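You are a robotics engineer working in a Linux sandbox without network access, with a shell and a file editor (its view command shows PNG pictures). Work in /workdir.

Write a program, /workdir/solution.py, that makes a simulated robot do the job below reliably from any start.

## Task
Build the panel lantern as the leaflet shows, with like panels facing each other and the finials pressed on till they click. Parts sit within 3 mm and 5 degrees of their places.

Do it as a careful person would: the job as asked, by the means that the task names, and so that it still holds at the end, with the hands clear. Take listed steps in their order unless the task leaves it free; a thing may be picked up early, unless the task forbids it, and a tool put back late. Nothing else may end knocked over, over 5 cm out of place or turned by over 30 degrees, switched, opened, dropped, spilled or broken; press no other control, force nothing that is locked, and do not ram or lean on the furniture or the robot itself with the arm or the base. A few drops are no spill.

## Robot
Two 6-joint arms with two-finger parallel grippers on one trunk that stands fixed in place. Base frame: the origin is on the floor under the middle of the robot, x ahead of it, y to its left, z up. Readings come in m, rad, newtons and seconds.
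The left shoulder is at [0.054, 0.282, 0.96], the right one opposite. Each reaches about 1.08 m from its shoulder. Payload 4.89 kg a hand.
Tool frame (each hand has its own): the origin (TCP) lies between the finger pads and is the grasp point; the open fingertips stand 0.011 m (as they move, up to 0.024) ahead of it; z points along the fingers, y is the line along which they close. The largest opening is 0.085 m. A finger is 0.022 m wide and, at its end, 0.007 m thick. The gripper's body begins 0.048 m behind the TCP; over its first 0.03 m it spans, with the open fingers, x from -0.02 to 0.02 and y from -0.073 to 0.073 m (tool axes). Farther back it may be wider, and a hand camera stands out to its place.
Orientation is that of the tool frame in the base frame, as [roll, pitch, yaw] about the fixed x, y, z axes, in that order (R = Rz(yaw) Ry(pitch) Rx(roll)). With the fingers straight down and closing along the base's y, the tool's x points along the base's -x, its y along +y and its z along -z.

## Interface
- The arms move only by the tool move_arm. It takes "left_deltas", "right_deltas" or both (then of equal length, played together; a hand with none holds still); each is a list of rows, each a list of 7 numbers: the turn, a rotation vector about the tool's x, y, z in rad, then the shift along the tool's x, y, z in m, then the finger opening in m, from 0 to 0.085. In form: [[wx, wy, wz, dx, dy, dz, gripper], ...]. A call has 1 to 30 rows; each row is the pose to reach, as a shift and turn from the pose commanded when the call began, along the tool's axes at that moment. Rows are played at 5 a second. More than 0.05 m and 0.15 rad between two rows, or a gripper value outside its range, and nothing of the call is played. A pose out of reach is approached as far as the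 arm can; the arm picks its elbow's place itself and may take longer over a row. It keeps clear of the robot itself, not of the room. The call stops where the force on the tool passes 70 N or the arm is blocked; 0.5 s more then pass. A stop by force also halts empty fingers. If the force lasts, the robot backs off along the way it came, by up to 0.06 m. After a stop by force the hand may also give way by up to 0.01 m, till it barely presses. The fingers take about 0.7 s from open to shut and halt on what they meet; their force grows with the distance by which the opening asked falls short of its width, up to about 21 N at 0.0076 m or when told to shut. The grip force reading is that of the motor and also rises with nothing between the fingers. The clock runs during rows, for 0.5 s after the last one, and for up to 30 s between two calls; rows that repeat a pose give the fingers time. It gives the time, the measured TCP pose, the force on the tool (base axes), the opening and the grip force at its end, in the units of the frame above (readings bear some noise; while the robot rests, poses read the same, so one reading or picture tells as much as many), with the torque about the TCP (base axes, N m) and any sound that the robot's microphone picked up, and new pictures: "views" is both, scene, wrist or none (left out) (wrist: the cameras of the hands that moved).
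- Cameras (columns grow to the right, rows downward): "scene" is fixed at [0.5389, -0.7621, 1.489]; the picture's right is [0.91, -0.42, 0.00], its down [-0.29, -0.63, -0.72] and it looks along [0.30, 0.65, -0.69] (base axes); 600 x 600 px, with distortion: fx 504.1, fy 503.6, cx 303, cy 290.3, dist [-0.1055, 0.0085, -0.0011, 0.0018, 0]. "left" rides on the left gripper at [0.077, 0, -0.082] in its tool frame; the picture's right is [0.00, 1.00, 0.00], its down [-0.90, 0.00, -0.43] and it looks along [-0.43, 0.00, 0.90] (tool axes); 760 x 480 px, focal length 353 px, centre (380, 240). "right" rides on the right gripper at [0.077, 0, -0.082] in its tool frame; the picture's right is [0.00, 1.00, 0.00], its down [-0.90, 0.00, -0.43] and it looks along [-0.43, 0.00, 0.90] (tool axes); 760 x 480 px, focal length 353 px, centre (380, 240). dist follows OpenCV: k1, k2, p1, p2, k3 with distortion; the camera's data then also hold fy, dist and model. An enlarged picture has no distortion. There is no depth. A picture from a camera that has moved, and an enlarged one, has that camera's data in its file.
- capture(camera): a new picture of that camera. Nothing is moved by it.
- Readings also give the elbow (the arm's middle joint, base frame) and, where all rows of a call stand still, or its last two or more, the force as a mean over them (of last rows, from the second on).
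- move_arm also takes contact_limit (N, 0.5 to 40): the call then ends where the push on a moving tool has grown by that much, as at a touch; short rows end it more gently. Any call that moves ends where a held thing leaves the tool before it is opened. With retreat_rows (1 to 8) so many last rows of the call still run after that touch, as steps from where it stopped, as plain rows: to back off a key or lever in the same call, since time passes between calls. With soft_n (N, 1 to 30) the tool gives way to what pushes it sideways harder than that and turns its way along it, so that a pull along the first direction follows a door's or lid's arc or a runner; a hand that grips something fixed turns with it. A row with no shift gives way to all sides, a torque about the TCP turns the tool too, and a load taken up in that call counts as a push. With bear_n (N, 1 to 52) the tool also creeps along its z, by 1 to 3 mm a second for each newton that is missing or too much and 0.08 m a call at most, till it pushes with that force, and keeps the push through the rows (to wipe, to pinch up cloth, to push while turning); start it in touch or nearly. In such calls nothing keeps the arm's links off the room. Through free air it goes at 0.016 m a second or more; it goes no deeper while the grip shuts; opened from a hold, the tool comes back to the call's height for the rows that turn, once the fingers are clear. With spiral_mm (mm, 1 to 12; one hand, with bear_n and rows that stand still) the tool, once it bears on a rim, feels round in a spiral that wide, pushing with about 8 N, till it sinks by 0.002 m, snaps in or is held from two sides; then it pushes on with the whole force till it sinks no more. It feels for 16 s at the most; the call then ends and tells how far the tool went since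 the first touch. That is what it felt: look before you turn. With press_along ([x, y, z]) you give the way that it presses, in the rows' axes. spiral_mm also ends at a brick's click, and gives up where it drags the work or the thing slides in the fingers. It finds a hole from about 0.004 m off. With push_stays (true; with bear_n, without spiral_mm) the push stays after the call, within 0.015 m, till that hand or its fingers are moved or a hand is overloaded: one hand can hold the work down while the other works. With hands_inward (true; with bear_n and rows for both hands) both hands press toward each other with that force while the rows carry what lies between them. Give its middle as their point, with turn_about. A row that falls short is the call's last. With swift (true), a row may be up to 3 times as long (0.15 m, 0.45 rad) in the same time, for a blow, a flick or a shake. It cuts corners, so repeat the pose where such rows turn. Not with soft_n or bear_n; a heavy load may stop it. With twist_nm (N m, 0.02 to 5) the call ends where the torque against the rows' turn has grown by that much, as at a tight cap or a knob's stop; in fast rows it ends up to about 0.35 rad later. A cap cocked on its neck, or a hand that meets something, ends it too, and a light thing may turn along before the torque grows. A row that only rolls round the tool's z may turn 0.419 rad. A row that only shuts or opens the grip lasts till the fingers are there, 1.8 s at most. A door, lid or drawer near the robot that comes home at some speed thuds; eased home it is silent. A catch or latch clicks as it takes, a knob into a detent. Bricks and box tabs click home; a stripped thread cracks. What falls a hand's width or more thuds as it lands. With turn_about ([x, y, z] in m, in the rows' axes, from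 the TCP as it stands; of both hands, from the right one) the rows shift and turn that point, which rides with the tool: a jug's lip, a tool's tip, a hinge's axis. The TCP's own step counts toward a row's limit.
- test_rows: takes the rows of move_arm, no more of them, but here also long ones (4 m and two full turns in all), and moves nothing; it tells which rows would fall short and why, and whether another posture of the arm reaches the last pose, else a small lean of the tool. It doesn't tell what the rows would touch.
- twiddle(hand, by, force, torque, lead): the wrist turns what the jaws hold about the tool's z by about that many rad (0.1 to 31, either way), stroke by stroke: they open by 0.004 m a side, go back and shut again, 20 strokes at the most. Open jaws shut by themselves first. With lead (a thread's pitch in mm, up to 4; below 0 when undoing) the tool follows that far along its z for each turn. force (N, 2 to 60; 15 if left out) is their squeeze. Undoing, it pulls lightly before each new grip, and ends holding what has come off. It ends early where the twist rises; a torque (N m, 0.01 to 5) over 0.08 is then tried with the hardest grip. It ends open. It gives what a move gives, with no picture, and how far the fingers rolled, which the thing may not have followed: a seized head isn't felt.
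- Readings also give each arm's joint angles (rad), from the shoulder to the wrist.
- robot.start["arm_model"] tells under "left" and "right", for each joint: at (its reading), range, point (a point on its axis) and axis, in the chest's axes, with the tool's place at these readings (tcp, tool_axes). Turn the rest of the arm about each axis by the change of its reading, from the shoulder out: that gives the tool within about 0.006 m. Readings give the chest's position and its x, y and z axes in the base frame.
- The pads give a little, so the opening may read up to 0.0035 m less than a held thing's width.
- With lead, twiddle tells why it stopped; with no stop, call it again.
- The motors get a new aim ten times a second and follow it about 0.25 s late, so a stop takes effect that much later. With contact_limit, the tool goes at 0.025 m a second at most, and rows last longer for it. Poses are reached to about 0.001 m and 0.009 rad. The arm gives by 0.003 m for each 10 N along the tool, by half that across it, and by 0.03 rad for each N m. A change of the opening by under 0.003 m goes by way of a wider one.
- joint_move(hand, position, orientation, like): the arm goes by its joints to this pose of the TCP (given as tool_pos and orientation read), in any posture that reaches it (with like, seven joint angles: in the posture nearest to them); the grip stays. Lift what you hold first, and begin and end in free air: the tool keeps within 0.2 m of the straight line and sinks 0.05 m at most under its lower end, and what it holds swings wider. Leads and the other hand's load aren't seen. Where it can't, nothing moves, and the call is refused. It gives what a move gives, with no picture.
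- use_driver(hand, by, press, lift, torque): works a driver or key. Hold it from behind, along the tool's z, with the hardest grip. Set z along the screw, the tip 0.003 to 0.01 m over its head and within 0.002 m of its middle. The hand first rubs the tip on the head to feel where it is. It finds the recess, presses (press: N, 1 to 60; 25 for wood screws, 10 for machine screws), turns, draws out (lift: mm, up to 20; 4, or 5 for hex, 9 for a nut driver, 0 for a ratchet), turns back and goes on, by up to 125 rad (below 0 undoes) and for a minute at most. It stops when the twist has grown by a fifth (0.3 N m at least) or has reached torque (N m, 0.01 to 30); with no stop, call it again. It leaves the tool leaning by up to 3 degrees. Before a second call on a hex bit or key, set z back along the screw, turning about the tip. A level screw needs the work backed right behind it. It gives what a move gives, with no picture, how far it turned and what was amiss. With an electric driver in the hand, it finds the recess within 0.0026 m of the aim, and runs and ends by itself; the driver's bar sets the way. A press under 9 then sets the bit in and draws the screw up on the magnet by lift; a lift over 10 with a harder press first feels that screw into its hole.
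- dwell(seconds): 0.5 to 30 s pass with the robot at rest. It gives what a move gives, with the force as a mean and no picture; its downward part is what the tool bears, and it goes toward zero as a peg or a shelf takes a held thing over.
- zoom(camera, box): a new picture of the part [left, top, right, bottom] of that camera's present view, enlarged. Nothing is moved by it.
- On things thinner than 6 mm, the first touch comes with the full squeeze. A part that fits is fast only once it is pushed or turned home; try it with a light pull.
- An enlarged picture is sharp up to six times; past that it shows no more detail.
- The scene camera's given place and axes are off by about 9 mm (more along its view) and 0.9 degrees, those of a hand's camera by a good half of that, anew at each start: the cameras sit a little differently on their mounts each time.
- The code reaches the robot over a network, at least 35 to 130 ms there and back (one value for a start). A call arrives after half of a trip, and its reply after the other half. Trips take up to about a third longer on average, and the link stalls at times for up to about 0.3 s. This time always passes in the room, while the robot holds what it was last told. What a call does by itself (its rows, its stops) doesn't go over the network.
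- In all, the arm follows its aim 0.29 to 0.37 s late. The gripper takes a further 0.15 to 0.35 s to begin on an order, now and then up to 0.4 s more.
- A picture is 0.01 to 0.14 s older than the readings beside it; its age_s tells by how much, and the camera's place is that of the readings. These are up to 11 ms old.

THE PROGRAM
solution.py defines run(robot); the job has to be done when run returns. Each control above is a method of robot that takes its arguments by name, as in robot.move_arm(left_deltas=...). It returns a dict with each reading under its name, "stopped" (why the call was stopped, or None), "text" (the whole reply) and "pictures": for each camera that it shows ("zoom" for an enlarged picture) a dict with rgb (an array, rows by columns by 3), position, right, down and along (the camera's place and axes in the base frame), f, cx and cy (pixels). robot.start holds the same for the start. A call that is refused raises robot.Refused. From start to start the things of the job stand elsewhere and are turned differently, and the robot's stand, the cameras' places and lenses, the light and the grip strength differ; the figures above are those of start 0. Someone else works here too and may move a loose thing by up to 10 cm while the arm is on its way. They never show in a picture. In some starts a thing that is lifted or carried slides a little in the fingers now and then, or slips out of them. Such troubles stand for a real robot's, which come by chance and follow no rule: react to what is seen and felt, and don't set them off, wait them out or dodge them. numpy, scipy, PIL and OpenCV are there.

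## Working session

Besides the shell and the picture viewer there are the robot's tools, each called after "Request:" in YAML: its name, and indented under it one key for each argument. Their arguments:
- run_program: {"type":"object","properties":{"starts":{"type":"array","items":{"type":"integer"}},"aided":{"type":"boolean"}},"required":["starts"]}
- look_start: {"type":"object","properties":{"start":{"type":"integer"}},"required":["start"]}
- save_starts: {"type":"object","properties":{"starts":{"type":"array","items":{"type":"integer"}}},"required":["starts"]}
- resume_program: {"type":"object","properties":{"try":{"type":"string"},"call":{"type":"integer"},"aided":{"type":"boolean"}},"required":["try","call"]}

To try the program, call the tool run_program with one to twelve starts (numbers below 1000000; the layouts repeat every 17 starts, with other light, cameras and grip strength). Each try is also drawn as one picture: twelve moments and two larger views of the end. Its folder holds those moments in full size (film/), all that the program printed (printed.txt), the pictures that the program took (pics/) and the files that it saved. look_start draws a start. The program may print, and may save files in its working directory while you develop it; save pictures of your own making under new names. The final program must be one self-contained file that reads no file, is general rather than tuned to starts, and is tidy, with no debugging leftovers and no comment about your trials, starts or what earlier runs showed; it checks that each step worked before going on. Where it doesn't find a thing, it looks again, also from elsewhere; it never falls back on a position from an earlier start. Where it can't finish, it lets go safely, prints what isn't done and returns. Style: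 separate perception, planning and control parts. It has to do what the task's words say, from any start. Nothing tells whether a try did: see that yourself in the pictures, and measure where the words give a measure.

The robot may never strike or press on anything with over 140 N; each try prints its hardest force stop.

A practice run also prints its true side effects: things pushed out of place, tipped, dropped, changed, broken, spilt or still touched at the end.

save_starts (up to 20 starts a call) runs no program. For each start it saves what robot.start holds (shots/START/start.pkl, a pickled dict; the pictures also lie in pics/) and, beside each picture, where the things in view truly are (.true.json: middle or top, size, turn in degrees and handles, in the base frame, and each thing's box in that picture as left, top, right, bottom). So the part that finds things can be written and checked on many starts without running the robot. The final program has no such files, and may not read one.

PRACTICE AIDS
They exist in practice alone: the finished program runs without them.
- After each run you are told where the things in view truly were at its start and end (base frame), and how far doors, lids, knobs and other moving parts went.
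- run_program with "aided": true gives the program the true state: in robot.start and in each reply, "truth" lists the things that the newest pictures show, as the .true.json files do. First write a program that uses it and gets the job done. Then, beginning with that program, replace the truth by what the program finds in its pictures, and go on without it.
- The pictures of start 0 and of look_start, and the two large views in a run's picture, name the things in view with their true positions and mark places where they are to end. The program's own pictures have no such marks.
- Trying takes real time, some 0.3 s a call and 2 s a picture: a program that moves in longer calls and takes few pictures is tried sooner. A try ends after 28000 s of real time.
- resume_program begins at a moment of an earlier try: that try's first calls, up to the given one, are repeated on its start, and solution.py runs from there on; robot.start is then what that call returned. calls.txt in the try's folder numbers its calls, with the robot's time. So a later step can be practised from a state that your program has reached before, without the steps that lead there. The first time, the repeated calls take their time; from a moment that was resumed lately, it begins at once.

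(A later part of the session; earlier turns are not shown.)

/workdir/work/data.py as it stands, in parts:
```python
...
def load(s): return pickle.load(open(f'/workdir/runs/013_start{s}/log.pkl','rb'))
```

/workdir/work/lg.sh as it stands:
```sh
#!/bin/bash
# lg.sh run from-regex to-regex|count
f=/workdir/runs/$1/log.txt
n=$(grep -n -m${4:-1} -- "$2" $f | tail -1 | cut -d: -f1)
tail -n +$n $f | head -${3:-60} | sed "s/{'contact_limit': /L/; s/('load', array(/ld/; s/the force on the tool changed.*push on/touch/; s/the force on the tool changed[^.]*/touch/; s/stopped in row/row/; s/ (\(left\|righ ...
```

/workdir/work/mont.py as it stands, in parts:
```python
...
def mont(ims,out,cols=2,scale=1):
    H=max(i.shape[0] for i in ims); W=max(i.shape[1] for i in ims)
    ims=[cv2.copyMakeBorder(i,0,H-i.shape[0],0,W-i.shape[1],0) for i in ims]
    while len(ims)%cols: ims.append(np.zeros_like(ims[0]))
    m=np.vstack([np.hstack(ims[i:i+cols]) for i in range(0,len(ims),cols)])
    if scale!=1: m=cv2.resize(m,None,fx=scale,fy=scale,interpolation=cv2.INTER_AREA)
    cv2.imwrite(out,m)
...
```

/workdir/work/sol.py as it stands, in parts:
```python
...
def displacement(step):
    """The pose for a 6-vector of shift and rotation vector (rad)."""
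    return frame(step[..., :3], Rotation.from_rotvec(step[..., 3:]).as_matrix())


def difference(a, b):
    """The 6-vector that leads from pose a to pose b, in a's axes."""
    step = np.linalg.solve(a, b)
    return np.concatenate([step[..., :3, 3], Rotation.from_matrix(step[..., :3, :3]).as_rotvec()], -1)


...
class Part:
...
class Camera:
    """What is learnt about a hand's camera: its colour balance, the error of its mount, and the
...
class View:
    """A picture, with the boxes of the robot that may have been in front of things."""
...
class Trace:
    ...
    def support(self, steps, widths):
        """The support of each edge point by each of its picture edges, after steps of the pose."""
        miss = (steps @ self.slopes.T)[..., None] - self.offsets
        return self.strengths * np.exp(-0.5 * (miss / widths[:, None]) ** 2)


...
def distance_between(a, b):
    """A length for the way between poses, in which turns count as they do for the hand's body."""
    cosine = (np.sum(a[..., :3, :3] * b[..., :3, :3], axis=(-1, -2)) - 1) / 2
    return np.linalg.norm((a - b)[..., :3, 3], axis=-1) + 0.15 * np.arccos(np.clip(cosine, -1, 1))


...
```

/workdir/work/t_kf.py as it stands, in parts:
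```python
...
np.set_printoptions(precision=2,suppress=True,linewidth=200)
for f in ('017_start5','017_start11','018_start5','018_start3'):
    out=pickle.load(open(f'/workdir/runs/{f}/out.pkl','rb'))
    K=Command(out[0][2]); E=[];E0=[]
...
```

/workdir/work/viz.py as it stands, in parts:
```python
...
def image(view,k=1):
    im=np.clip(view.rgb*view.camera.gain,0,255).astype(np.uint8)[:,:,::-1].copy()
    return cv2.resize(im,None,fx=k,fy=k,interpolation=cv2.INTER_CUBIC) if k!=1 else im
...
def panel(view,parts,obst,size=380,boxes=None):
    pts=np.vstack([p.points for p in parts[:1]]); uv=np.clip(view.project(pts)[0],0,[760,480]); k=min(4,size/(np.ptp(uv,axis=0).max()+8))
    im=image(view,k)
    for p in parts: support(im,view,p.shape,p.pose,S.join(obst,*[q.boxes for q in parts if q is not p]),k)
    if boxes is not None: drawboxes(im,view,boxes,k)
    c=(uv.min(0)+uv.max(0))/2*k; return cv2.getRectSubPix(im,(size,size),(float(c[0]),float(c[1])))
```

```bash
cd /workdir/work; sed -i 's/; s\/stopped in row/; s\/; the commanded pose now.*\/\/; s\/stopped in row/' lg.sh; ./lg.sh 019_start13 "install blue panel 1" 62 | grep -v "view \|> measure"
```

```text
 534.0 > install blue panel 1
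 534.0 > carry_out blue panel@[45. 190. 33.] t0 left t30 c1.1 (0, 0)
 534.0 > pick blue panel@[45. 190. 33.] t0 left t30 c1.1 (0, 0)
 536.6 #232 l 1 rows [-0.5 48. 233.7] e [0.1 0.2 0.1] 0.10 F [-0.1 -0.8 0. ] w20.0 sl124 
 539.4 #233 l 9 rows [46.1 213.5 160.1] e [0.7 0.5 -0. ] 0.16 F [-0.3 -0.1 0.4] w20.0 sl39 
 539.4 > confirm left blue panel@[45. 190. 33.] t0
 539.4 fit 201 blue panel [73] 0.66/120 mid [44.8 189.8 33.3] d0 [-0.7 -0.3 -0.1] dR [-0.1 0. 0. ] tilt0.1 TRUE-fit [0.2 0.4 1.4] t0
 543.4 #235 l 14 rows [44. 197.4 102.5] e [-0.8 0. 0.5] 0.18 F [-0.1 0.4 0.3] w20.0 sl51 L4} 
 544.9 #236 l 1 rows [44.1 197.4 102.5] e [-0.3 0. 0.3] 0.17 F [0.4 0.5 0.4] w2.7 sl50 
 547.5 #237 l 8 rows [44.3 197.1 132.8] e [-0.1 -0.3 0.6] 0.20 F [0.5 1.1 0.5] w2.7 sl45 L10} ld[44.4, 189.8, 4.6])) 
 547.5 > insert blue panel@[44. 190. 64.] t0 left t30 c1.1 (0, 0)
 550.9 #238 l 12 rows [-56.9 7.8 279.7] e [0.7 0.2 1.3] 0.37 F [-0.2 0.1 -0.6] w2.7 sl44 ld[-57.5, -0.4, 151.5])) 
 553.0 #239 r 4 rows [-44.6 -76. 235.4] e [-0. -1.8 -0.7] 0.39 F [-0.4 -0.2 0.1] w19.8 sl80 
 554.9 #240 r 1 rows [-44.5 -75.7 235. ] e [0.1 -1.4 -0.9] 0.39 F [0.4 -0.1 0.7] w85.3 sl80 
 554.9 fit 202 base [74, 75] 0.77/38 mid [-0. 0.3 3.8] d0 [-0.3 0.7 -0.3] dR [0. 0. 0.2] tilt0.1 
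 554.9 fit 203 post [74, 75] 0.68/158 mid [-57.7 -58. 60.8] d0 [-0.5 0.1 -0.3] dR [-0.3 -0. 1. ] tilt0.2 TRUE-fit [-0.3 -0.8 1.9] t0
 554.9 fit 204 post [74, 75] 0.72/197 mid [-57.4 58.4 60.7] d0 [0.8 0.1 -0.6] dR [-0.3 -0.1 -0.4] tilt0.4 TRUE-fit [-0.6 -1.2 2. ] t0
 554.9 fit 205 blue panel [74, 75] 0.61/221 mid [-56.8 1.9 211.6] d0 [0.6 2.1 0.6] dR [0.2 -0.2 0.2] tilt0.2 TRUE-fit [-0.2 -1.6 1.1] t0
 556.8 #243 l 1 rows [-58.4 6.6 278.5] e [-0.7 -0. 1. ] 0.44 F [0.2 0.2 -0.6] w2.7 sl45 ld[-57.9, 1.2, 150.9])) 
 556.8 > plunge left blue panel@[-58. 1. 210.] t0 left t30 c1.1 (0, 0) [0. 0. 0.]
 560.9 #244 l 16 rows [-57.9 6.4 243.9] e [-0.2 -0.3 -0.6] 0.44 F [0.4 1. 0.2] w2.7 sl57 L2} ld[-57.4, 0.9, 116.3])) 
 565.4 #245 l 18 rows [-58.7 6.8 217. ] e [-1. 0.1 -0.5] 0.44 F [-0.5 -0.3 -0.8] w2.7 sl66 L3} ld[-58.2, 1.3, 89.4])) 
 565.4 > send_home left blue panel@[-58. 1. 149.] t0 left t30 c1.1 (0, 0)
 565.4 fit 206 base [76, 77] 0.81/26 mid [0.2 0.3 3.7] d0 [0.2 -0.1 -0.1] dR [-0. -0. -0.] tilt0.1 
 565.4 fit 207 post [76, 77] 0.70/171 mid [-58. -58.3 60.8] d0 [-0.1 -0. -0. ] dR [0.2 -0.2 -1. ] tilt0.2 TRUE-fit [0. -0.5 1.9] t0
 565.4 fit 208 post [76, 77] 0.68/201 mid [-57.9 58.1 61. ] d0 [0.2 0.1 0.3] dR [0.2 -0.4 0.5] tilt0.6 TRUE-fit [-0.1 -0.9 1.8] t0
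 565.4 fit 209 blue panel [76, 77] 0.63/163 mid [-58.7 0.8 147.7] d0 [-0.5 -0.8 -1.2] dR [-0.4 0.1 -0.1] tilt0.2 TRUE-fit [-0.3 -1.6 2. ] t0
 571.7 #248 l 22 rows [-57.4 6.9 132.1] e [0.5 0.5 -0.6] 0.07 F [0.7 0.2 -0.4] w2.7 sl86 L5} ld[-57.4, 0.9, 3.3])) 
 573.8 #249 l 8 rows [-57.7 6.7 128.6] e [0.2 0.3 3.9] 0.07 F [-0.3 0.9 1.2] w2.7 sl87 L3} ld[-57.7, 0.7, -0.2])) row 7: touch
 573.8 < send_home True
 573.8 < plunge True
 573.8 > release left 0.020399999999999998
 575.3 #250 l 1 rows [-57.7 6.7 128.6] e [0.1 0.3 -0. ] 0.06 F [-0.1 -0.6 -0.1] w20.1 sl87 
 577.8 #251 l 8 rows [-57.6 20.9 186.2] e [0.1 -1. -0.4] 0.06 F [-0.7 -0.4 0. ] w20.1 sl79 
 577.8 fit 210 base [78, 79] 0.83/21 mid [-0.3 0.1 3.8] d0 [-0.4 -0.1 0.1] dR [-0. 0. 0.1] tilt0.1 
 577.8 fit 211 blue panel [78, 79] 0.71/71 mid [-57.7 0.5 56.8] d0 [0.4 0. -2.4] dR [0. -0.3 0. ] tilt0.3 TRUE-fit [-0.3 -1.3 3.9] t0
 577.8 ! install Mishap('the blue panel sits 2.6 mm and 0.3 degrees off')
 577.8 > install blue panel 1
 577.8 > carry_out blue panel@[-58. 0. 57.] t0 right t15 c0.5 (0, 0)
 577.8 > pick blue panel@[-58. 0. 57.] t0 right t15 c0.5 (0, 0)
 580.6 #254 r 1 rows [-44.5 -75.7 235. ] e [0.1 -1.4 -0.9] 0.39 F [0.1 -0.3 -0.2] w20.8 sl80 
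 580.6 > park left
 585.6 #255 l 20 rows [-389. 569.8 344.5] e [0. -0.5 0.8] 0.22 F [0.2 0. -0.1] w20.1 sl239 
 585.6 < park True
 587.8 #256 r 6 rows [-58.6 -12.6 177.2] e [-0.2 -1.5 -0.7] 0.70 F [-1.1 0.2 0.6] w20.8 sl91 
 587.8 > confirm right blue panel@[-58. 0. 57.] t0
 587.8 fit 212 blue panel [80] 0.71/38 mid [-57.3 0.5 56.7] d0 [0.3 -0. -0.1] dR [-0. 0.1 0.1] tilt0.2 TRUE-fit [-0.7 -1.3 4. ] t0
 591.7 #258 r 14 rows [-57.8 -3.6 118.5] e [-0.3 -0.3 0.2] 0.72 F [-0.6 -0.8 0.2] w20.8 sl102 L4} 
 593.2 #259 r 1 rows [-57.7 -3.7 118.5] e [-0.2 -0.3 0.1] 0.54 F [-0.4 -1.1 -0.4] w2.5 sl100 
 595.2 #260 r 5 rows [-57.8 -3.9 138.4] e [-0.2 -0.6 0. ] 0.39 F [-0.7 0.5 -0.5] w2.5 sl96 L10} ld[-56.8, 0.1, 17.4])) 
 595.2 > insert blue panel@[-57. 0. 77.] t0 right t15 c0.5 (0, 0)
 599.0 #261 r 14 rows [-58.1 -3.7 269.8] e [0.1 -0.2 -1.1] 0.35 F [-0.4 -0.4 -0.6] w2.5 sl51 ld[-57.8, 0.3, 148.8])) 
```

```bash
cd /workdir/work; cat viz.py; cat mont.py
```

```text
import sys; sys.path.insert(0,'/workdir/work')
import numpy as np,cv2
import sol as S
from mont import mont
def image(view,k=1):
    im=np.clip(view.rgb*view.camera.gain,0,255).astype(np.uint8)[:,:,::-1].copy()
    return cv2.resize(im,None,fx=k,fy=k,interpolation=cv2.INTER_CUBIC) if k!=1 else im
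def draw(im,view,shape,pose,obst=None,k=1,col=(0,255,0)):
    P,N,h,o=shape.outline(S.apply(np.linalg.inv(pose),view.eye)); P=S.apply(pose,P)
    uv,_,ins=view.project(P); ok=ins&~S.hidden(view.eye,P,S.join(S.join() if obst is None else obst,view.robot_boxes,S.carried(shape.boxes,pose)))
    for p,oo in zip(uv[ok],o[ok]): cv2.circle(im,tuple(np.round(((p+.5)*k-.5)*16).astype(int)),16,col if oo else (255,0,255),-1,cv2.LINE_AA,4)
def drawboxes(im,view,boxes,k=1,col=(255,255,0)):
    C=S.corners(boxes).reshape(-1,8,3)
    for c in C:
        uv,z,_=view.project(c)
        for i in range(8):
            for b in (1,2,4):
                if not i&b and min(z[i],z[i|b])>0.015 and abs(uv[[i,i|b]]).max()<5000: cv2.line(im,tuple(np.round((uv[i]+.5)*k-.5).astype(int)),tuple(np.round((uv[i|b]+.5)*k-.5).astype(int)),col,1)
def crop(im,view,pts,k=1,m=20):
    uv=view.project(pts)[0]*k; a=np.maximum(uv.min(0)-m,0).astype(int); b=(uv.max(0)+m).astype(int); return im[a[1]:b[1],a[0]:b[0]]
def support(im,view,shape,pose,obst,k=1):
    P,N,h,o=shape.outline(S.apply(np.linalg.inv(pose),view.eye)); P=S.apply(pose,P)
    uv,_,ins=view.project(P,4); ok=ins&~S.hidden(view.eye,P,S.join(obst,view.robot_boxes,S.carried(shape.boxes,pose)))
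    t=S.trace(shape,pose,view,obst,pose,np.full(6,1e-4),1)
    if t is None: return
    sup=t.support(np.zeros(6),1.6*t.blur).max(1)
    for p,q in zip(uv[ok],sup): cv2.circle(im,tuple(np.round(((p+.5)*k-.5)*16).astype(int)),24,(0,int(255*min(1,q*1.3)),int(255*(1-q))),-1,cv2.LINE_AA,4)
def panel(view,parts,obst,size=380,boxes=None):
    pts=np.vstack([p.points for p in parts[:1]]); uv=np.clip(view.project(pts)[0],0,[760,480]); k=min(4,size/(np.ptp(uv,axis=0).max()+8))
    im=image(view,k)
    for p in parts: support(im,view,p.shape,p.pose,S.join(obst,*[q.boxes for q in parts if q is not p]),k)
    if boxes is not None: drawboxes(im,view,boxes,k)
    c=(uv.min(0)+uv.max(0))/2*k; return cv2.getRectSubPix(im,(size,size),(float(c[0]),float(c[1])))
import sys,pickle,cv2,numpy as np
def mont(ims,out,cols=2,scale=1):
    H=max(i.shape[0] for i in ims); W=max(i.shape[1] for i in ims)
    ims=[cv2.copyMakeBorder(i,0,H-i.shape[0],0,W-i.shape[1],0) for i in ims]
    while len(ims)%cols: ims.append(np.zeros_like(ims[0]))
    m=np.vstack([np.hstack(ims[i:i+cols]) for i in range(0,len(ims),cols)])
    if scale!=1: m=cv2.resize(m,None,fx=scale,fy=scale,interpolation=cv2.INTER_AREA)
    cv2.imwrite(out,m)
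if __name__=='__main__':
    log=pickle.load(open(sys.argv[1]+'/log.pkl','rb'))
    if len(sys.argv)==2:
        for i,l in enumerate(log): print(i,l[0],end='; ')
    else:
        ims=[]
        for i in map(int,sys.argv[2:]):
            im=log[i][2]['rgb'][:,:,::-1].copy(); cv2.putText(im,f'{i} {log[i][0]}',(5,20),0,0.6,(0,0,255),2); ims.append(im)
        mont(ims,'work/m.png')
```

```bash
cd /workdir/work; ./lg.sh 019_start1 "install diffuser" 75 | grep -v "view \|> measure\|> identify" | head -50
```

```text
 648.9 > install diffuser 0
 648.9 > inspect diffuser@[-124. -403. -13.] t0
 653.1 #290 r 12 rows [-110.5 -416.8 134.4] e [1.1 1.4 1.2] 0.18 F [0. 0. 1.5] w51.3 sl186 
 654.8 #291 r 1 rows [-109.1 -416.9 134.2] e [2.4 1.1 0.6] 0.21 F [0.1 0.6 -0.2] w85.2 sl184 
 659.6 #293 r 17 rows [-126.9 -330.8 108.5] e [-0.6 0.3 0.7] 0.17 F [-0.2 0.1 -0.2] w85.2 sl79 
 659.6 < identify Fit 0.81 [-124.4 -403.2 -27.5]
 659.6 < inspect True
 659.6 > carry_out diffuser@[-124. -403. -14.] t0 right t30 c0.4 (0, 0)
 659.6 > pick diffuser@[-124. -403. -14.] t0 right t30 c0.4 (0, 0)
 662.0 #295 r 1 rows [-126.8 -330.9 108.5] e [-0.4 0.2 0.5] 0.16 F [0.6 0.5 1.1] w36.4 sl79 
 667.0 #296 r 20 rows [-140. -420.8 69.1] e [-0.7 -0. 0.9] 0.14 F [1. -0.2 -0.4] w36.4 sl223 
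 667.0 > confirm right diffuser@[-124. -403. -14.] t0
 667.0 fit 213 diffuser [86] 0.01/192 mid [-123.5 -403. -13.8] d0 [0.9 0.2 0.2] dR [-0.1 0.1 -0.1] tilt0.2 TRUE-fit [76.1 53.7 2.2] t0
 667.0 ! confirm Mishap('the diffuser is not where it was')
 667.0 ! pick Mishap('the diffuser is not where it was')
 667.0 > release right 0.036
 669.8 #298 r 8 rows [-148.5 -432.4 126.9] e [1. 0.3 0.6] 0.14 F [0.7 -0.1 0.7] w36.4 sl229 
 669.8 > inspect diffuser@[-124. -403. -14.] t0
 671.4 #299 r 2 rows [-143.6 -420.6 133. ] e [1.3 -0.2 1.3] 0.14 F [-0.4 -0.2 0. ] w36.4 sl241 
 673.3 #300 r 1 rows [-143.6 -420.7 133.1] e [1. -0.2 1.1] 0.14 F [-0.4 -0.1 0. ] w85.1 sl241 
 678.3 #302 r 18 rows [-150.3 -310. 78.7] e [0. 1.3 0.2] 0.30 F [-0.4 0. -0.7] w85.1 sl111 
 678.3 < identify Fit 0.00 None
 678.3 < inspect False
 678.3 ! carry_out Mishap('the diffuser is not where it was')
 678.3 ! install Mishap('the diffuser is not where it was')
 678.3 > install diffuser 0
 678.3 > search diffuser 1
 682.0 #304 l 7 rows [-61.1 74.7 164.1] e [1.9 -0.5 1.4] 0.45 F [-1.4 0.1 0.7] w85.3 sl165 
 689.2 #307 l 26 rows [-86.1 24.6 283.7] e [0.7 -0.2 0.5] 0.36 F [0.7 -0.2 -0.4] w85.3 sl125 
 691.3 #309 r 4 rows [-137.1 -261.4 79.5] e [-1.5 1.1 0.9] 0.14 F [0. 0.3 0.6] w85.1 sl86 
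 695.3 #311 r 13 rows [-144.6 -374.8 107.2] e [-1.3 -0.8 -0.7] 0.30 F [-0.1 0.2 -0.2] w85.1 sl96 
 695.3 > find_parts diffuser 1
 695.3 < identify Fit 0.78 [-46.7 -349.5 -27.4]
 695.3 < find_parts diffuser@[-47. -350. -14.] t0
 695.3 > inspect diffuser@[-47. -350. -14.] t0
 697.3 #313 r 2 rows [-110.1 -383.4 108.9] e [0.2 0.1 1. ] 0.30 F [0.8 0.8 -0.4] w85.1 sl98 
 701.3 #315 r 13 rows [-103.4 -272. 79. ] e [-0.8 -0. 0.4] 0.23 F [-0.6 -0.4 0.4] w85.1 sl71 
 701.3 < identify Fit 0.77 [-46.9 -349.5 -27.7]
 701.3 < inspect True
 701.3 > carry_out diffuser@[-47. -350. -14.] t0 right t30 c0.4 (0, 0)
 701.3 > pick diffuser@[-47. -350. -14.] t0 right t30 c0.4 (0, 0)
 704.3 #317 r 1 rows [-103.4 -272.1 78.9] e [-0.7 -0.1 0.2] 0.23 F [0. 0.8 -0.6] w36.6 sl71 
 709.8 #318 r 22 rows [-68.2 -359.5 67.6] e [-0.4 -0.2 -0.4] 0.42 F [1.6 0.3 -0.1] w36.6 sl258 
 709.8 > confirm right diffuser@[-47. -350. -14.] t0
 709.8 fit 221 diffuser [95] 0.81/168 mid [-47.3 -349.3 -13.1] d0 [-0.3 0.2 1. ] dR [-0.2 -0.1 -0.1] tilt0.3 TRUE-fit [-0.1 -0. 1.5] t0
 713.8 #320 r 14 rows [-53.8 -351.9 10.6] e [0.2 0.5 -0.5] 0.29 F [0.3 1.6 1. ] w36.6 sl271 L4} 
 715.5 #321 r 1 rows [-53.8 -351.9 10.8] e [0.1 0.3 -0.2] 0.29 F [-0.2 0.5 0.7] w17.9 sl271 
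 717.5 #322 r 5 rows [-55.3 -352.4 31.5] e [-1.4 -0.2 0.5] 0.29 F [0.1 -1.1 -1. ] w17.9 sl269 L10} ld[-48.6, -349.5, -6.3])) 
 717.5 > insert diffuser@[-49. -349. 7.] t0 right t30 c0.4 (0, 0)
 717.5 > park left
```

```bash
cd /workdir/work; ./lg.sh 019_start0 "install candle" 14 | grep -v "view \|> measure\|> identify" ; ./lg.sh 019_start10 "install finial 3" 14 | grep -v "view \|> measure\|> identify"; ./lg.sh 019_start0 "install post" 14 | grep -v "view \|> measure\|> identify"; ./lg.sh 019_start7 "install blue panel 1" 32 | grep -v "view \|> measure\|> identify"
```

```text
 27.3 > install candle 0
 27.3 > inspect candle@[-215. 177. -10.] t25
 48.2 #15 l 15 rows [-210.7 167.2 98.8] e [0.1 0.7 0.3] 0.23 F [0.2 0.8 -0.4] w85.3 sl230 
 54.8 #17 l 26 rows [-216.7 105.8 70.8] e [0.4 0.6 -1.1] 0.20 F [-0.6 0.7 0.1] w85.3 sl92 
 54.8 < identify Fit 0.48 [-208.1 176.3 -30.2]
 54.8 < inspect False
 54.8 > search candle 1
 59.5 #19 l 9 rows [-178.5 100.8 180.6] e [0.2 -0. -0.1] 0.20 F [0.1 -0.1 -0.2] w85.3 sl79 
 63.2 #21 l 12 rows [-196.8 280.1 171.9] e [-0.1 0.5 0.4] 0.16 F [-0.2 -0.6 0.3] w85.3 sl207 
 875.7 > install finial 3
 875.7 > inspect finial@[-125. -282. -13.] t0
 878.9 #406 r 8 rows [-126.9 -301.2 98.8] e [-1.7 0.4 1.3] 0.14 F [-0.5 0.9 -0.8] w38.0 sl259 
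 880.6 #407 r 1 rows [-126.9 -301.1 98.8] e [-1.6 0.5 1. ] 0.07 F [-0.6 -0.2 0.1] w85.3 sl259 
 885.8 #409 r 20 rows [-150.8 -190.6 44. ] e [0.1 -0.4 1.1] 0.13 F [-0.6 1. -0.8] w85.3 sl124 
 885.8 < identify Fit 0.39 [-124. -281.5 -27.8]
 885.8 < inspect False
 885.8 > search finial 1
 889.9 #411 r 10 rows [-131.9 -245.9 184.4] e [-0.8 0.9 1.9] 0.34 F [0.6 0.9 -0.4] w85.3 sl178 
 896.1 #413 r 25 rows [-143.3 -180.5 159.2] e [-0.3 -0.8 -0.5] 0.20 F [-0.3 0.4 -0.3] w85.3 sl168 
 171.5 > install post 0
 171.5 > carry_out post@[-85. 300. 57.] t0 left t55 c1.1 (0, 0)
 171.5 > pick post@[-85. 300. 57.] t0 left t55 c1.1 (0, 0)
 174.4 #75 l 1 rows [-35. 132.6 168.1] e [0.3 0.9 0.1] 0.14 F [0.5 0.8 -0.8] w35.3 sl101 
 178.1 #76 l 13 rows [-84.8 340.4 156.1] e [0. 1. -0.7] 0.31 F [0.2 -0.9 -0.7] w35.3 sl118 
 178.1 > confirm left post@[-85. 300. 57.] t0
 178.1 fit 124 post [26] 0.81/106 mid [-85.2 298.6 57. ] d0 [-0.6 -1. -0.1] dR [0.2 0.1 0.1] tilt0.2 TRUE-fit [0.2 1. 1. ] t0
 182.1 #78 l 14 rows [-85. 311.1 103.3] e [0.2 0.8 -0.1] 0.45 F [0.5 -0.3 0.4] w35.3 sl134 L4} 
 183.8 #79 l 1 rows [-85. 311.2 103.5] e [0.1 0.7 0.1] 0.42 F [-0.7 0. 0.6] w17.8 sl136 
 186.3 #80 l 8 rows [-85.2 311.2 133.5] e [-0.2 0.7 0.1] 0.40 F [0.8 -0.3 0.1] w17.8 sl131 L10} ld[-85.5, 299.1, 6.1])) 
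 186.3 > insert post@[-85. 299. 87.] t0 left t55 c1.1 (0, 0)
 186.3 > park right
 191.8 #81 r 22 rows [-439.4 -519.2 342.9] e [-0.4 1.1 -0. ] 0.14 F [0. 0.3 -0.2] w69.1 sl239 
 439.7 > install blue panel 1
 439.7 > carry_out blue panel@[-20. 190. 33.] t0 left t30 c0.7 (0, 0)
 439.7 > pick blue panel@[-20. 190. 33.] t0 left t30 c0.7 (0, 0)
 443.6 #201 l 10 rows [-19.7 212.6 157.5] e [-0.1 -0.4 -2.7] 0.64 F [0.1 0.2 0. ] w19.9 sl111 
 443.6 > confirm left blue panel@[-20. 190. 33.] t0
 443.6 fit 160 blue panel [55] 0.74/92 mid [-20.2 190.3 33.3] d0 [-0.7 0.2 -0.2] dR [-0.1 0.1 0.1] tilt0.1 TRUE-fit [0.7 0.7 0.9] t0
 447.5 #203 l 14 rows [-19.9 196.7 101.1] e [0.4 -1.2 -0.9] 0.56 F [0.2 -0.9 0. ] w19.9 sl122 L4} 
 449.3 #204 l 1 rows [-19.9 196.8 101.2] e [0.3 -1. -0.7] 0.55 F [-1. 0.2 -0.6] w2.3 sl122 
 451.8 #205 l 8 rows [-19.4 198. 130.7] e [0.8 0.3 -1.2] 0.55 F [0.5 0.5 -0.5] w2.3 sl116 L10} ld[-19.1, 189.1, 2.5])) 
 451.8 > insert blue panel@[-19. 190. 62.] t1 left t30 c0.7 (0, 0)
 455.1 #206 l 11 rows [-57.2 9.1 277.4] e [1.8 0.9 -0.3] 0.51 F [-0.4 -0.2 0. ] w2.3 sl65 ld[-57. , 0.2, 149.2])) 
 457.9 #207 r 8 rows [-48.2 -119.7 175.2] e [-1.8 -0.7 0.1] 0.82 F [-0.1 -0.1 -0.4] w84.9 sl65 
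 457.9 fit 161 base [56, 57] 0.83/31 mid [-0.2 -0.1 3.4] d0 [-0. 0.4 -0.1] dR [0. -0. 0.1] tilt0.2 
 457.9 fit 162 post [56, 57] 0.70/152 mid [-58.3 -57.7 60.6] d0 [-0. -0. -0.7] dR [-0.1 0.2 0.3] tilt0.2 TRUE-fit [0.8 0.7 1.6] t0
 457.9 fit 163 post [56, 57] 0.74/143 mid [-58.2 58.5 60.9] d0 [0.7 0.3 -0.6] dR [0. 0. 0.1] tilt0.1 TRUE-fit [0.7 0.5 1.3] t0
 457.9 fit 164 blue panel [56, 57] 0.52/197 mid [-57.8 2.7 211.6] d0 [-1.1 2.9 2.9] dR [1. 0.4 0.2] tilt0.5 TRUE-fit [0.3 0.3 -15.4] t0
 459.8 #210 l 1 rows [-56.3 8.5 274.8] e [1.8 0.9 0.2] 0.57 F [0. -0.3 -0.2] w2.3 sl68 ld[-56.2, 0.2, 149.6])) 
 459.8 > plunge left blue panel@[-56. 1. 209.] t1 left t30 c0.7 (0, 0) [0. 0. 0.]
 463.9 #211 l 16 rows [-57.8 7.2 241.9] e [0.3 -0.3 0.3] 0.57 F [-0.2 0.5 0.2] w2.3 sl81 L2} ld[-57.7, -1. , 116.7])) 
 468.6 #212 l 19 rows [-58. 7.6 215.7] e [0.1 0.1 1.1] 0.57 F [0.5 0.2 -0.7] w2.3 sl90 L3} ld[-57.9, -0.6, 90.5])) 
 468.6 > send_home left blue panel@[-58. 0. 150.] t1 left t30 c0.7 (0, 0)
 468.6 fit 165 base [58, 59] 0.84/24 mid [-0.1 -0.2 3.3] d0 [0.2 -0.2 -0.1] dR [-0. -0. -0.3] tilt0.2 
 468.6 fit 166 post [58, 59] 0.72/167 mid [-58.5 -58.6 60.3] d0 [-0.2 0.1 -0.2] dR [0.7 0. 0.1] tilt0.6 TRUE-fit [1. 0.5 1.8] t1
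 468.6 fit 167 post [58, 59] 0.68/195 mid [-58.1 58.6 60.7] d0 [0.3 0.2 -0.2] dR [0.1 -0.1 0.7] tilt0.1 TRUE-fit [0.6 -0.6 1.4] t0
 468.6 fit 168 blue panel [58, 59] 0.44/154 mid [-58.5 1.1 152.2] d0 [-1. 1.7 2.2] dR [0.6 0.5 -0.1] tilt0.4 TRUE-fit [1. -1.2 -18. ] t1
```

```bash
cd /workdir/work; ./lg.sh 019_start1 "717.5 > insert" 40 | grep -v "view \|> measure\|> identify" | head -28; grep -h "heard" ../runs/019_*/log.txt | grep -o "heard.*" | sort | uniq -c; grep -h -o "stopped in row.*" ../runs/019_*/log.txt | sed 's/row [0-9]*//; s/(.* hand)//' | cut -c1-110 | sort | uniq -c
```

```text
      2 heard: pop
     36 heard: snap
      1 stopped in  : the held thing left the tool; the commanded pose is now the measured one
    340 stopped in  : touch; the commanded pose now lies on the row's line, as far along as the tool got
      2 stopped in  : touch; the commanded pose now lies on the row's line, as far along as the tool got heard: pop
     35 stopped in  : touch; the commanded pose now lies on the row's line, as far along as the tool got heard: snaptail: invalid number of lines: ‘+’
```

```bash
cd /workdir/work; ./lg.sh 019_start1 " 717.5 *> insert" 40 | grep -v "view \|> measure\|> identify" | head -24; grep -B3 -A3 "heard: pop" ../runs/019_*/log.txt | sed 's/  */ /g; s/.*runs.019_//; s/; the commanded pose now lies on the row.s line, as far along as the tool got//' | cut -c1-230
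```

```text
 717.5 > insert diffuser@[-49. -349. 7.] t0 right t30 c0.4 (0, 0)
 717.5 > park left
 722.1 #323 l 18 rows [-389.7 518.2 342.5] e [-0.3 -1.4 -0.9] 0.28 F [-1.1 0. -0.1] w85.3 sl238 
 722.1 < park True
 724.4 #324 r 18 rows [-28. -300.5 95.3] e [-21.3 -298.6 -92.6] 8.42 F [-0.2 -1.3 -0.5] w0.1 sl237 ld[-22. , -297.8, 57.4])) row 8: the held thing left the tool; the comm
 724.4 ! insert Mishap('the diffuser is no longer in the fingers')
 724.4 > release right 0.036
 726.1 #325 r 1 rows [-28.2 -301. 97.2] e [1. 0.3 -0.6] 0.37 F [0.2 0.7 0.4] w36.1 sl237 
 728.7 #326 r 8 rows [-43.1 -307.2 153.9] e [0.1 0.1 -1.9] 0.38 F [-0.7 -0.5 -0.4] w36.1 sl242 
 728.7 > inspect diffuser@[-22. -298. 71.] t1
 730.1 #327 r 2 rows [-77.4 -317. 217.1] e [-0.2 0.9 2.2] 0.31 F [0.6 0.4 0.7] w36.1 sl229 
 732.0 #328 r 1 rows [-77.3 -317.2 216.4] e [-0.2 0.2 1. ] 0.31 F [0.3 -0.5 0.3] w85.4 sl229 
 737.8 #330 r 22 rows [-31. -239.2 213.4] e [0.4 0.6 -1.6] 0.31 F [-0.4 -0.3 0.2] w85.4 sl73 
 737.8 fit 222 diffuser [96, 97] 0.06/360 mid [-20.2 -302.9 73.3] d0 [0.9 -5. 2.5] dR [0.8 3. 4.8] tilt4.1 TRUE-fit [-27.2 -48.5 -84.9] t0
 737.8 fit 223 diffuser [96, 97] 0.12/361 mid [-15.5 -304.6 70.5] d0 [8.9 -7.4 -0.2] dR [-3.1 -10.8 10.1] tilt10.4 TRUE-fit [-31.9 -46.8 -82.1] t0
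 737.8 < inspect False
 737.8 ! carry_out Mishap('the diffuser is no longer in the fingers')
 737.8 ! install Mishap('the diffuser is no longer in the fingers')
 737.8 > install diffuser 0
 737.8 > search diffuser 1
 743.5 #332 l 19 rows [-176.5 -1.4 243.9] e [-0.3 -1.4 -1.4] 0.34 F [-0.5 -0.1 -0.2] w85.3 sl187 
 749.3 #334 l 22 rows [4.2 180.6 240.8] e [-1.2 -0.8 -1.2] 0.24 F [0.3 0.1 0. ] w85.3 sl98 
 751.5 #336 r 4 rows [-56.4 -322.1 131. ] e [-0.1 -0.5 -2.3] 0.25 F [0.2 0.2 -0.5] w85.4 sl121 
 755.2 #338 r 12 rows [-74.6 -432.9 78.5] e [1.1 -0.9 -0.1] 0.38 F [0.4 0.4 -0.3] w85.4 sl143 
start3/log.txt- 753.2 #317 l 4 rows [ 52.9 57.7 159.7] e [-0. 0.3 -0.7] 0.48 F [0.1 0.5 0.2] w20.0 sl102 {'contact_limit': 3} ('load', array([ 58.3, 58.2, 132.8])) 
start3/log.txt- 753.2 > send_home left finial@[ 58. 58. 145.] t0 left t30 c0.7 (0, 0)
start3/log.txt- 754.8 #318 l 8 rows [ 52.9 58. 158.3] e [-0. 0.6 5.5] 0.46 F [0.2 0.6 0.6] w20.0 sl102 {'contact_limit': 3} ('load', array([ 58.3, 58.6, 131.4])) stopped in row 5 (left hand): touch heard: snap
start3/log.txt: 756.9 #319 l 12 rows [ 52.3 57.9 159. ] e [-0.6 0.5 12.2] 0.47 F [0.7 0.1 1.4] w20.0 sl103 {'contact_limit': 6.0} ('load', array([ 57.7, 58.4, 132.2])) stopped in row 7 (left hand): touch heard: pop
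start3/log.txt- 756.9 < send_home True
start3/log.txt- 756.9 < plunge True
start3/log.txt- 756.9 > release left 0.038
--
start6/log.txt- 746.7 #336 l 4 rows [ 52.4 57.4 160.6] e [ 1. -0.5 -0.1] 0.62 F [ 0.3 0.7 -0.4] w19.7 sl75 {'contact_limit': 3} ('load', array([ 59.2, 57.5, 133.3])) 
start6/log.txt- 746.7 > send_home left finial@[ 59. 57. 146.] t1 left t30 c0.9 (0, 0)
start6/log.txt- 748.6 #337 l 8 rows [ 52.3 57.2 157.9] e [ 0.9 -0.7 4.8] 0.77 F [-0.2 -0.9 -0.8] w19.7 sl76 {'contact_limit': 3} ('load', array([ 59.1, 57.3, 130.6])) stopped in row 6 (left hand): touch heard: snap
start6/log.txt: 750.6 #338 l 11 rows [ 51.8 57.3 157.9] e [ 0.4 -0.6 10.8] 0.30 F [0.3 0.7 0.7] w19.7 sl76 {'contact_limit': 6.0} ('load', array([ 58.7, 57.5, 130.7])) stopped in row 7 (left hand): touch heard: pop
start6/log.txt- 750.6 < send_home True
start6/log.txt- 750.6 < plunge True
start6/log.txt- 750.6 > release left 0.038
```

```bash
cd /workdir/work; f() { ./lg.sh "$1" "$2" "$3" "${4:-1}" | grep "fit \|touch\|< plunge True\|< send" | grep -v "fit [0-9]* base" | sed 's/ rows//; s/ sl[0-9]*//; s/ w[0-9.]*//; s/^ [0-9.]* //; s/ F \[[^]]*\]//; s/ dR \[[^]]*\]//'; echo; }; f 019_start6 "install diffuser" 62; f 019_start8 "install finial 1" 66;  f 019_start7 "install post 3" 60; f 019_start16 "install red panel 3" 75; f 019_start1 "install post 0" 50
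```

```text
fit 177 diffuser [78] 0.82/192 mid [-18.9 -400. -13.1] d0 [-0.6 0.3 -0. ] tilt0.0 TRUE-fit [0.4 0.1 1.4] t0
fit 178 crown [79, 80] 0.72/279 mid [0.2 -0.5 124.6] d0 [0. -0.3 -0.1] tilt0.1 TRUE-fit [-0.7 -0.5 1.7] t0
fit 179 diffuser [79, 80] 0.51/312 mid [1.7 0.5 165.5] d0 [0.1 1.1 -1.3] tilt0.7 TRUE-fit [-0.2 -0.4 1.8] t0
#271 r 12 [-4.4 -6. 167.1] e [0.6 0.4 1.4] 0.43 L2} ld[1.1, 0. , 128. ])) row 13: touch
#273 r 7 [-4.5 -4.9 168.4] e [0.7 1.5 2.7] 0.40 L2} ld[0.9, 1.1, 129.3])) row 8: touch
#275 r 7 [-4.3 -4.8 168.4] e [0.9 1.6 2.7] 0.40 L2} ld[1.1, 1.2, 129.3])) row 7: touch
#277 r 7 [-5.1 -6. 168. ] e [0.1 0.4 2.3] 0.40 L2} ld[0.3, 0. , 128.9])) row 7: touch
#279 r 7 [-4.8 -5.1 168. ] e [0.6 1.6 2.3] 0.35 L2} ld[0.6, 1. , 128.9])) row 8: touch
#281 r 7 [-5.1 -5.3 167.7] e [0.3 1.4 2. ] 0.35 L2} ld[0.3, 0.8, 128.6])) row 8: touch
fit 180 crown [81, 82] 0.75/284 mid [0.1 -0.4 125. ] d0 [-0.1 0.1 0.4] tilt0.1 TRUE-fit [-0.6 -0.5 1.3] t0
fit 181 diffuser [81, 82] 0.43/301 mid [0.9 1.2 164.1] d0 [0.4 0.3 0.2] tilt1.2 TRUE-fit [-0.5 -0.1 2.2] t0

fit 254 finial [95] 0.72/44 mid [-13. -405.6 -13.5] d0 [1.8 0.6 -0.4] tilt0.2 TRUE-fit [-1. -0.3 1.3] t0
fit 255 crown [96, 97] 0.69/72 mid [-0.1 -2.4 125.9] d0 [-0.3 -2. 0.8] tilt0.2 TRUE-fit [2. 1.4 0.9] t0
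fit 256 post [96, 97] 0.69/66 mid [57.5 57.1 61.7] d0 [-0.3 -0.3 0.4] tilt0.4 TRUE-fit [1.5 -0. 1.1] t0
fit 257 finial [96, 97] 0.45/51 mid [60.4 57. 166.9] d0 [1.9 0.8 1.3] tilt2.8 TRUE-fit [-1.5 -1. 2. ] t1
#314 r 10 [47.5 51.6 169. ] e [-0.1 -0. 2.2] 0.12 L2} ld[56.9, 56.9, 142.4])) row 11: touch
#316 r 7 [47.3 51.7 168.9] e [-0.2 -0.3 2.1] 0.12 L2} ld[56.7, 57. , 142.3])) row 8: touch
#318 r 7 [47.4 51.6 168.8] e [-0.6 -0.5 2. ] 0.12 L2} ld[56.8, 56.9, 142.2])) row 8: touch
#320 r 7 [47.8 51.9 168.9] e [-0.2 -0.4 2.1] 0.12 L2} ld[57.2, 57.2, 142.3])) row 8: touch
#322 r 7 [47. 53. 168.9] e [-0.6 0.2 2.1] 0.12 L2} ld[56.4, 58.3, 142.3])) row 8: touch
#326 r 8 [48.7 52.6 157.1] e [0.5 0.2 3.3] 0.19 L3} ld[58.2, 57.9, 130.5])) row 7: touch
#327 r 10 [48.2 52.2 157.1] e [0. -0.2 9.3] 0.23 L6.0} ld[57.7, 57.5, 130.5])) row 7: touch
< send_home True
< plunge True

fit 137 post [39] 0.73/128 mid [46. 299.8 56.5] d0 [0.4 -0.3 -0.5] tilt0.2 TRUE-fit [-0.5 1.2 1.7] t0
fit 139 post [40, 41] 0.72/261 mid [-58.1 58.1 96.3] d0 [-1.4 0.2 0.6] tilt0.4 TRUE-fit [0.6 0.9 0.8] t0
#138 l 10 [-56.9 63.5 129.3] e [-0.3 0.1 2.3] 0.34 L2} ld[-58.3, 57.6, -1. ])) row 11: touch
#140 l 7 [-57.1 63.6 129. ] e [-0.5 -0.1 2. ] 0.34 L2} ld[-58.5, 57.7, -1.3])) row 8: touch
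#142 l 7 [-57.1 63.6 128.3] e [-0.6 -0.2 1.3] 0.25 L2} ld[-58.7, 57.8, -2. ])) row 8: touch
#144 l 7 [-57.3 63.8 128.4] e [-1. -0. 1.4] 0.34 L2} ld[-58.7, 57.9, -1.9])) row 8: touch
#146 l 7 [-56.8 63.5 129. ] e [-0.7 -0.3 2. ] 0.31 L2} ld[-58.4, 57.6, -1.3])) row 8: touch
#148 l 7 [-56.8 63.5 129.2] e [-0.5 -0.5 2.2] 0.34 L2} ld[-58.2, 57.6, -1.1])) row 8: touch
fit 141 post [42, 43] 0.75/241 mid [-58. 58.2 96.5] d0 [0.3 0.7 0.8] tilt0.2 TRUE-fit [1.5 -0.2 -0.3] t0
#157 l 11 [-58.4 62.8 110.4] e [-0.7 -0.5 5.2] 0.44 L3} ld[-58.7, 56.6, -19. ])) row 8: touch
< send_home True
< plunge True

fit 173 red panel [77] 0.75/121 mid [-150.1 188.6 33.4] d0 [-0.9 -2. -0.1] tilt0.5 TRUE-fit [-0.1 1.9 1.2] t0
fit 175 post [78, 79] 0.81/148 mid [58.2 58.2 61. ] d0 [0.2 -0.5 -0.2] tilt0.2 TRUE-fit [-0.4 0.3 1.6] t0
fit 176 post [78, 79] 0.74/177 mid [-58. 58.1 61. ] d0 [-0.2 0. -0.1] tilt0.3 TRUE-fit [-0.2 -0.6 1.7] t0
fit 177 red panel [78, 79] 0.70/209 mid [-4.1 59.8 212.5] d0 [-4. 0.8 2.4] tilt0.9 TRUE-fit [-1.1 -0.3 1.2] t1
#337 l 16 [-1.9 56.8 239.1] e [0.1 -0. 3.7] 0.52 L2} ld[0.6, 57.1, 120.5])) row 16: touch
#339 l 7 [-2.1 56.7 239.1] e [0.1 -0.2 3.7] 0.46 L2} ld[0.1, 57. , 120.5])) row 7: touch
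#341 l 7 [-2.4 56.7 239.1] e [-0.2 -0.3 3.7] 0.46 L2} ld[-0.2, 57. , 120.5])) row 7: touch
#343 l 7 [-2.6 57.1 239. ] e [-0.5 -0. 3.6] 0.52 L2} ld[-0.1, 57.4, 120.4])) row 7: touch
#345 l 7 [-1.5 57.2 239.1] e [0.6 -0.1 3.7] 0.46 L2} ld[0.7, 57.5, 120.5])) row 6: touch
#347 l 7 [-2.4 56.8 239.2] e [-0.2 -0.4 3.8] 0.52 L2} ld[0.1, 57.1, 120.6])) row 7: touch
fit 179 post [80, 81] 0.79/143 mid [58.1 58. 61.4] d0 [-0.2 -0.2 0.3] tilt0.1 TRUE-fit [-0.3 0.4 1.3] t0
fit 180 post [80, 81] 0.79/146 mid [-58.3 58. 61.5] d0 [-0.4 -0.2 0.5] tilt0.2 TRUE-fit [0. -0.5 1.1] t0
fit 181 red panel [80, 81] 0.74/192 mid [-0.1 56.4 208.9] d0 [-0.8 -1.1 -0.1] tilt0.4 TRUE-fit [-0.1 0. 0.7] t0
fit 183 post [82, 83] 0.80/155 mid [58.1 57.7 61.4] d0 [-0. -0.4 0.1] tilt0.1 TRUE-fit [-0.4 0.8 1.2] t0
fit 184 post [82, 83] 0.74/147 mid [-58.3 57.9 61.5] d0 [-0.1 -0.1 0. ] tilt0.2 TRUE-fit [0. -0.4 1.1] t0
fit 185 red panel [82, 83] 0.73/166 mid [0.3 57.5 149.7] d0 [0.3 -0.2 0.4] tilt0.4 TRUE-fit [-0.6 -0.1 0.9] t0
#359 l 9 [-1.3 57.9 119.3] e [-0.2 -0.5 5.3] 0.54 L3} ld[0.5, 57.1, 1. ])) row 7: touch
< send_home True
< plunge True

fit 138 post [31] 0.80/127 mid [-20.4 299.2 56.9] d0 [-0.8 -0.4 -0.1] tilt0.3 TRUE-fit [-0. 0.5 1.4] t0
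fit 140 post [32, 33] 0.75/236 mid [56.2 -58.8 94.2] d0 [-1.4 -0.7 -2.4] tilt0.2 TRUE-fit [0.4 -0.6 1.2] t0
#112 l 11 [51.6 -59.2 133. ] e [1.6 -0.7 4. ] 0.26 L2} ld[59.2, -59.6, 0.6])) row 12: touch
#114 l 7 [51.7 -59.3 133.1] e [1.8 -0.8 4.1] 0.32 L2} ld[59.3, -59.9, 0.7])) row 5: touch
#116 l 7 [50.6 -59. 131.8] e [0.7 -0.5 2.8] 0.26 L2} ld[58.2, -59.4, -0.6])) row 6: touch
#118 l 7 [50.6 -58.7 131.7] e [0.8 -0.4 2.7] 0.32 L2} ld[58.2, -59.3, -0.7])) row 6: touch
#122 l 11 [50.1 -58.7 112.9] e [0.3 -0.4 4.9] 0.22 L3} ld[57.8, -59.1, -19.5])) row 9: touch
< send_home True
< plunge True
```

```bash
cd /workdir/work; cat > t_kf2.py <<'E'
import pickle,numpy as np
from sol import *
np.set_printoptions(precision=2,suppress=True,linewidth=200)
D={f:pickle.load(open(f'/workdir/runs/{f}/out.pkl','rb')) for f in ('017_start5','017_start11','018_start5','018_start3')}
for gl,gs,gr in ((0,0,0),(0.3,0.3,0.2),(0.5,0.5,0.2),(0.4,0.4,0.1),(0.6,0.4,0.3),(0.7,0.7,0.3)):
  res=[]
  for f,out in D.items():
    C=out[0][2]; E=[];T=[];F=[]; lastlong=False
    for a,b in zip(out,out[1:]):
        step=np.linalg.solve(a[1],b[1])
        if a[3]: step=np.linalg.solve(np.r_[a[1][:2],[[*a[1][2,:3],a[2][2,3]]],a[1][3:]],b[1])
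        goal=C@step; L=distance_between(C,goal); C=goal
        if b[3]: C=C.copy(); C[2,3]=b[2][2,3]
        if b[0]=='still': continue
        (T if L>0.1 else F if lastlong else E).append((b[2]-C)[:2,3]*1000); lastlong=L>0.1
        C=C@displacement(difference(C,b[2])*np.repeat([gl,gr] if L>0.1 else [gs,0],3))
    res.append('%.2f/%.2f/%.2f'%tuple(np.sqrt((np.array(x)**2).mean()) for x in (T,F,E)))
  print(gl,gs,gr,res)
E
python3 t_kf2.py
```

```text
0 0 0 ['1.10/0.79/0.63', '0.96/0.94/0.91', '1.85/1.25/0.97', '3.20/3.34/2.58']
0.3 0.3 0.2 ['1.08/0.64/0.65', '0.45/0.26/0.29', '0.68/0.67/0.55', '0.93/0.91/0.60']
0.5 0.5 0.2 ['1.11/0.60/0.69', '0.47/0.20/0.30', '0.76/0.76/0.56', '0.85/0.99/0.60']
0.4 0.4 0.1 ['1.09/0.61/0.67', '0.48/0.24/0.29', '0.73/0.69/0.55', '0.88/0.96/0.60']
0.6 0.4 0.3 ['1.10/0.60/0.71', '0.47/0.16/0.31', '0.77/0.77/0.55', '0.89/1.04/0.60']
0.7 0.7 0.3 ['1.17/0.62/0.73', '0.50/0.15/0.31', '0.83/0.79/0.59', '0.86/1.11/0.62']
```

```bash
cd /workdir/work; cat > rec.py <<'E'
import pickle,cv2,numpy as np,glob
import sol as S, viz
from mont import mont
np.set_printoptions(precision=1,suppress=True,linewidth=200)
SH={s.name:s for s in (S.BASE,S.CROWN,S.POST,S.LEAFLET,S.CANDLE,S.CHIMNEY,S.DIFFUSER,S.FINIAL,S.BLUE_PANEL,S.RED_PANEL)}
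class Rec:
    def __init__(s,name):
        s.name=name; s.dir='/workdir/runs/'+name; s.D=pickle.load(open(s.dir+'/dev.pkl','rb')); s.cams={}
        for k,(g,e,o) in s.D['cams'].items():
            c=S.Camera(); c.gain,c.error,c.offset=g,e,o; s.cams[k]=c
        s.fits=s.D['fits']; s.site=s.D['site']
    def view(s,i):
        d=s.D['views'][i]; v=S.View.__new__(S.View); v.rgb=np.ascontiguousarray(cv2.imread(f'{s.dir}/v/{i:03d}.png')[:,:,::-1])
        v.camera=s.cams[d['side']]; v.robot_boxes=d['robot_boxes']; v.given_pose=d['given_pose']; v.focal=d['focal']; v.centre=d['centre']; v.id=i; v.side=d['side']; return v
    def args(s,k):
        f=s.fits[k]; return SH[f['shape']],f['guess'],[s.view(i) for i in f['views']],f['obstacles'].astype(float),f['metres'],f['degrees'],f['pivot']
    def truth(s,k,pose=None):
        f=s.fits[k]; p=S.Part(SH[f['shape']],f['pose'] if pose is None else pose)
        T=[t for i in f['views'] for t in s.D['truth'][i] if f['shape'].split()[-1] in t['name']]
        if not T: return None,None
        t=min(T,key=lambda t:np.linalg.norm(t['centre']-p.middle)); return (t['centre']-p.middle)*1000,t
    def show(s,k,pose=None,full=True,size=420):
        sh,g,views,ob,*_=s.args(k); pose=s.fits[k]['pose'] if pose is None else pose; ims=[]
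        for v in views:
            if full:
                im=viz.image(v); viz.support(im,v,sh,pose,ob)
            else: im=viz.panel(v,[S.Part(sh,pose)],ob,size)
            cv2.putText(im,f'{s.name} f{k} v{v.id}',(5,15),0,0.5,(0,0,255),1); ims.append(im)
        return ims
def runs(pat): return [Rec(d.split('/')[-1]) for d in sorted(glob.glob('/workdir/runs/'+pat)) if glob.glob(d+'/dev.pkl')]
E
python3 -c "
from rec import *
r=Rec('019_start9'); r2=Rec('019_start7'); print(r.truth(162))
mont(r.show(162)+r2.show(157),'m.png')"
```

```text
(array([ 1.2, -2.5,  4.1]), {'name': 'fabric panel', 'centre': [0.812, -0.101, 0.928], 'size': [0.105, 0.002, 0.119], 'yaw': -90.0, 'tilt': 1, 'foot_top_z': [0.868, 0.988]})
```

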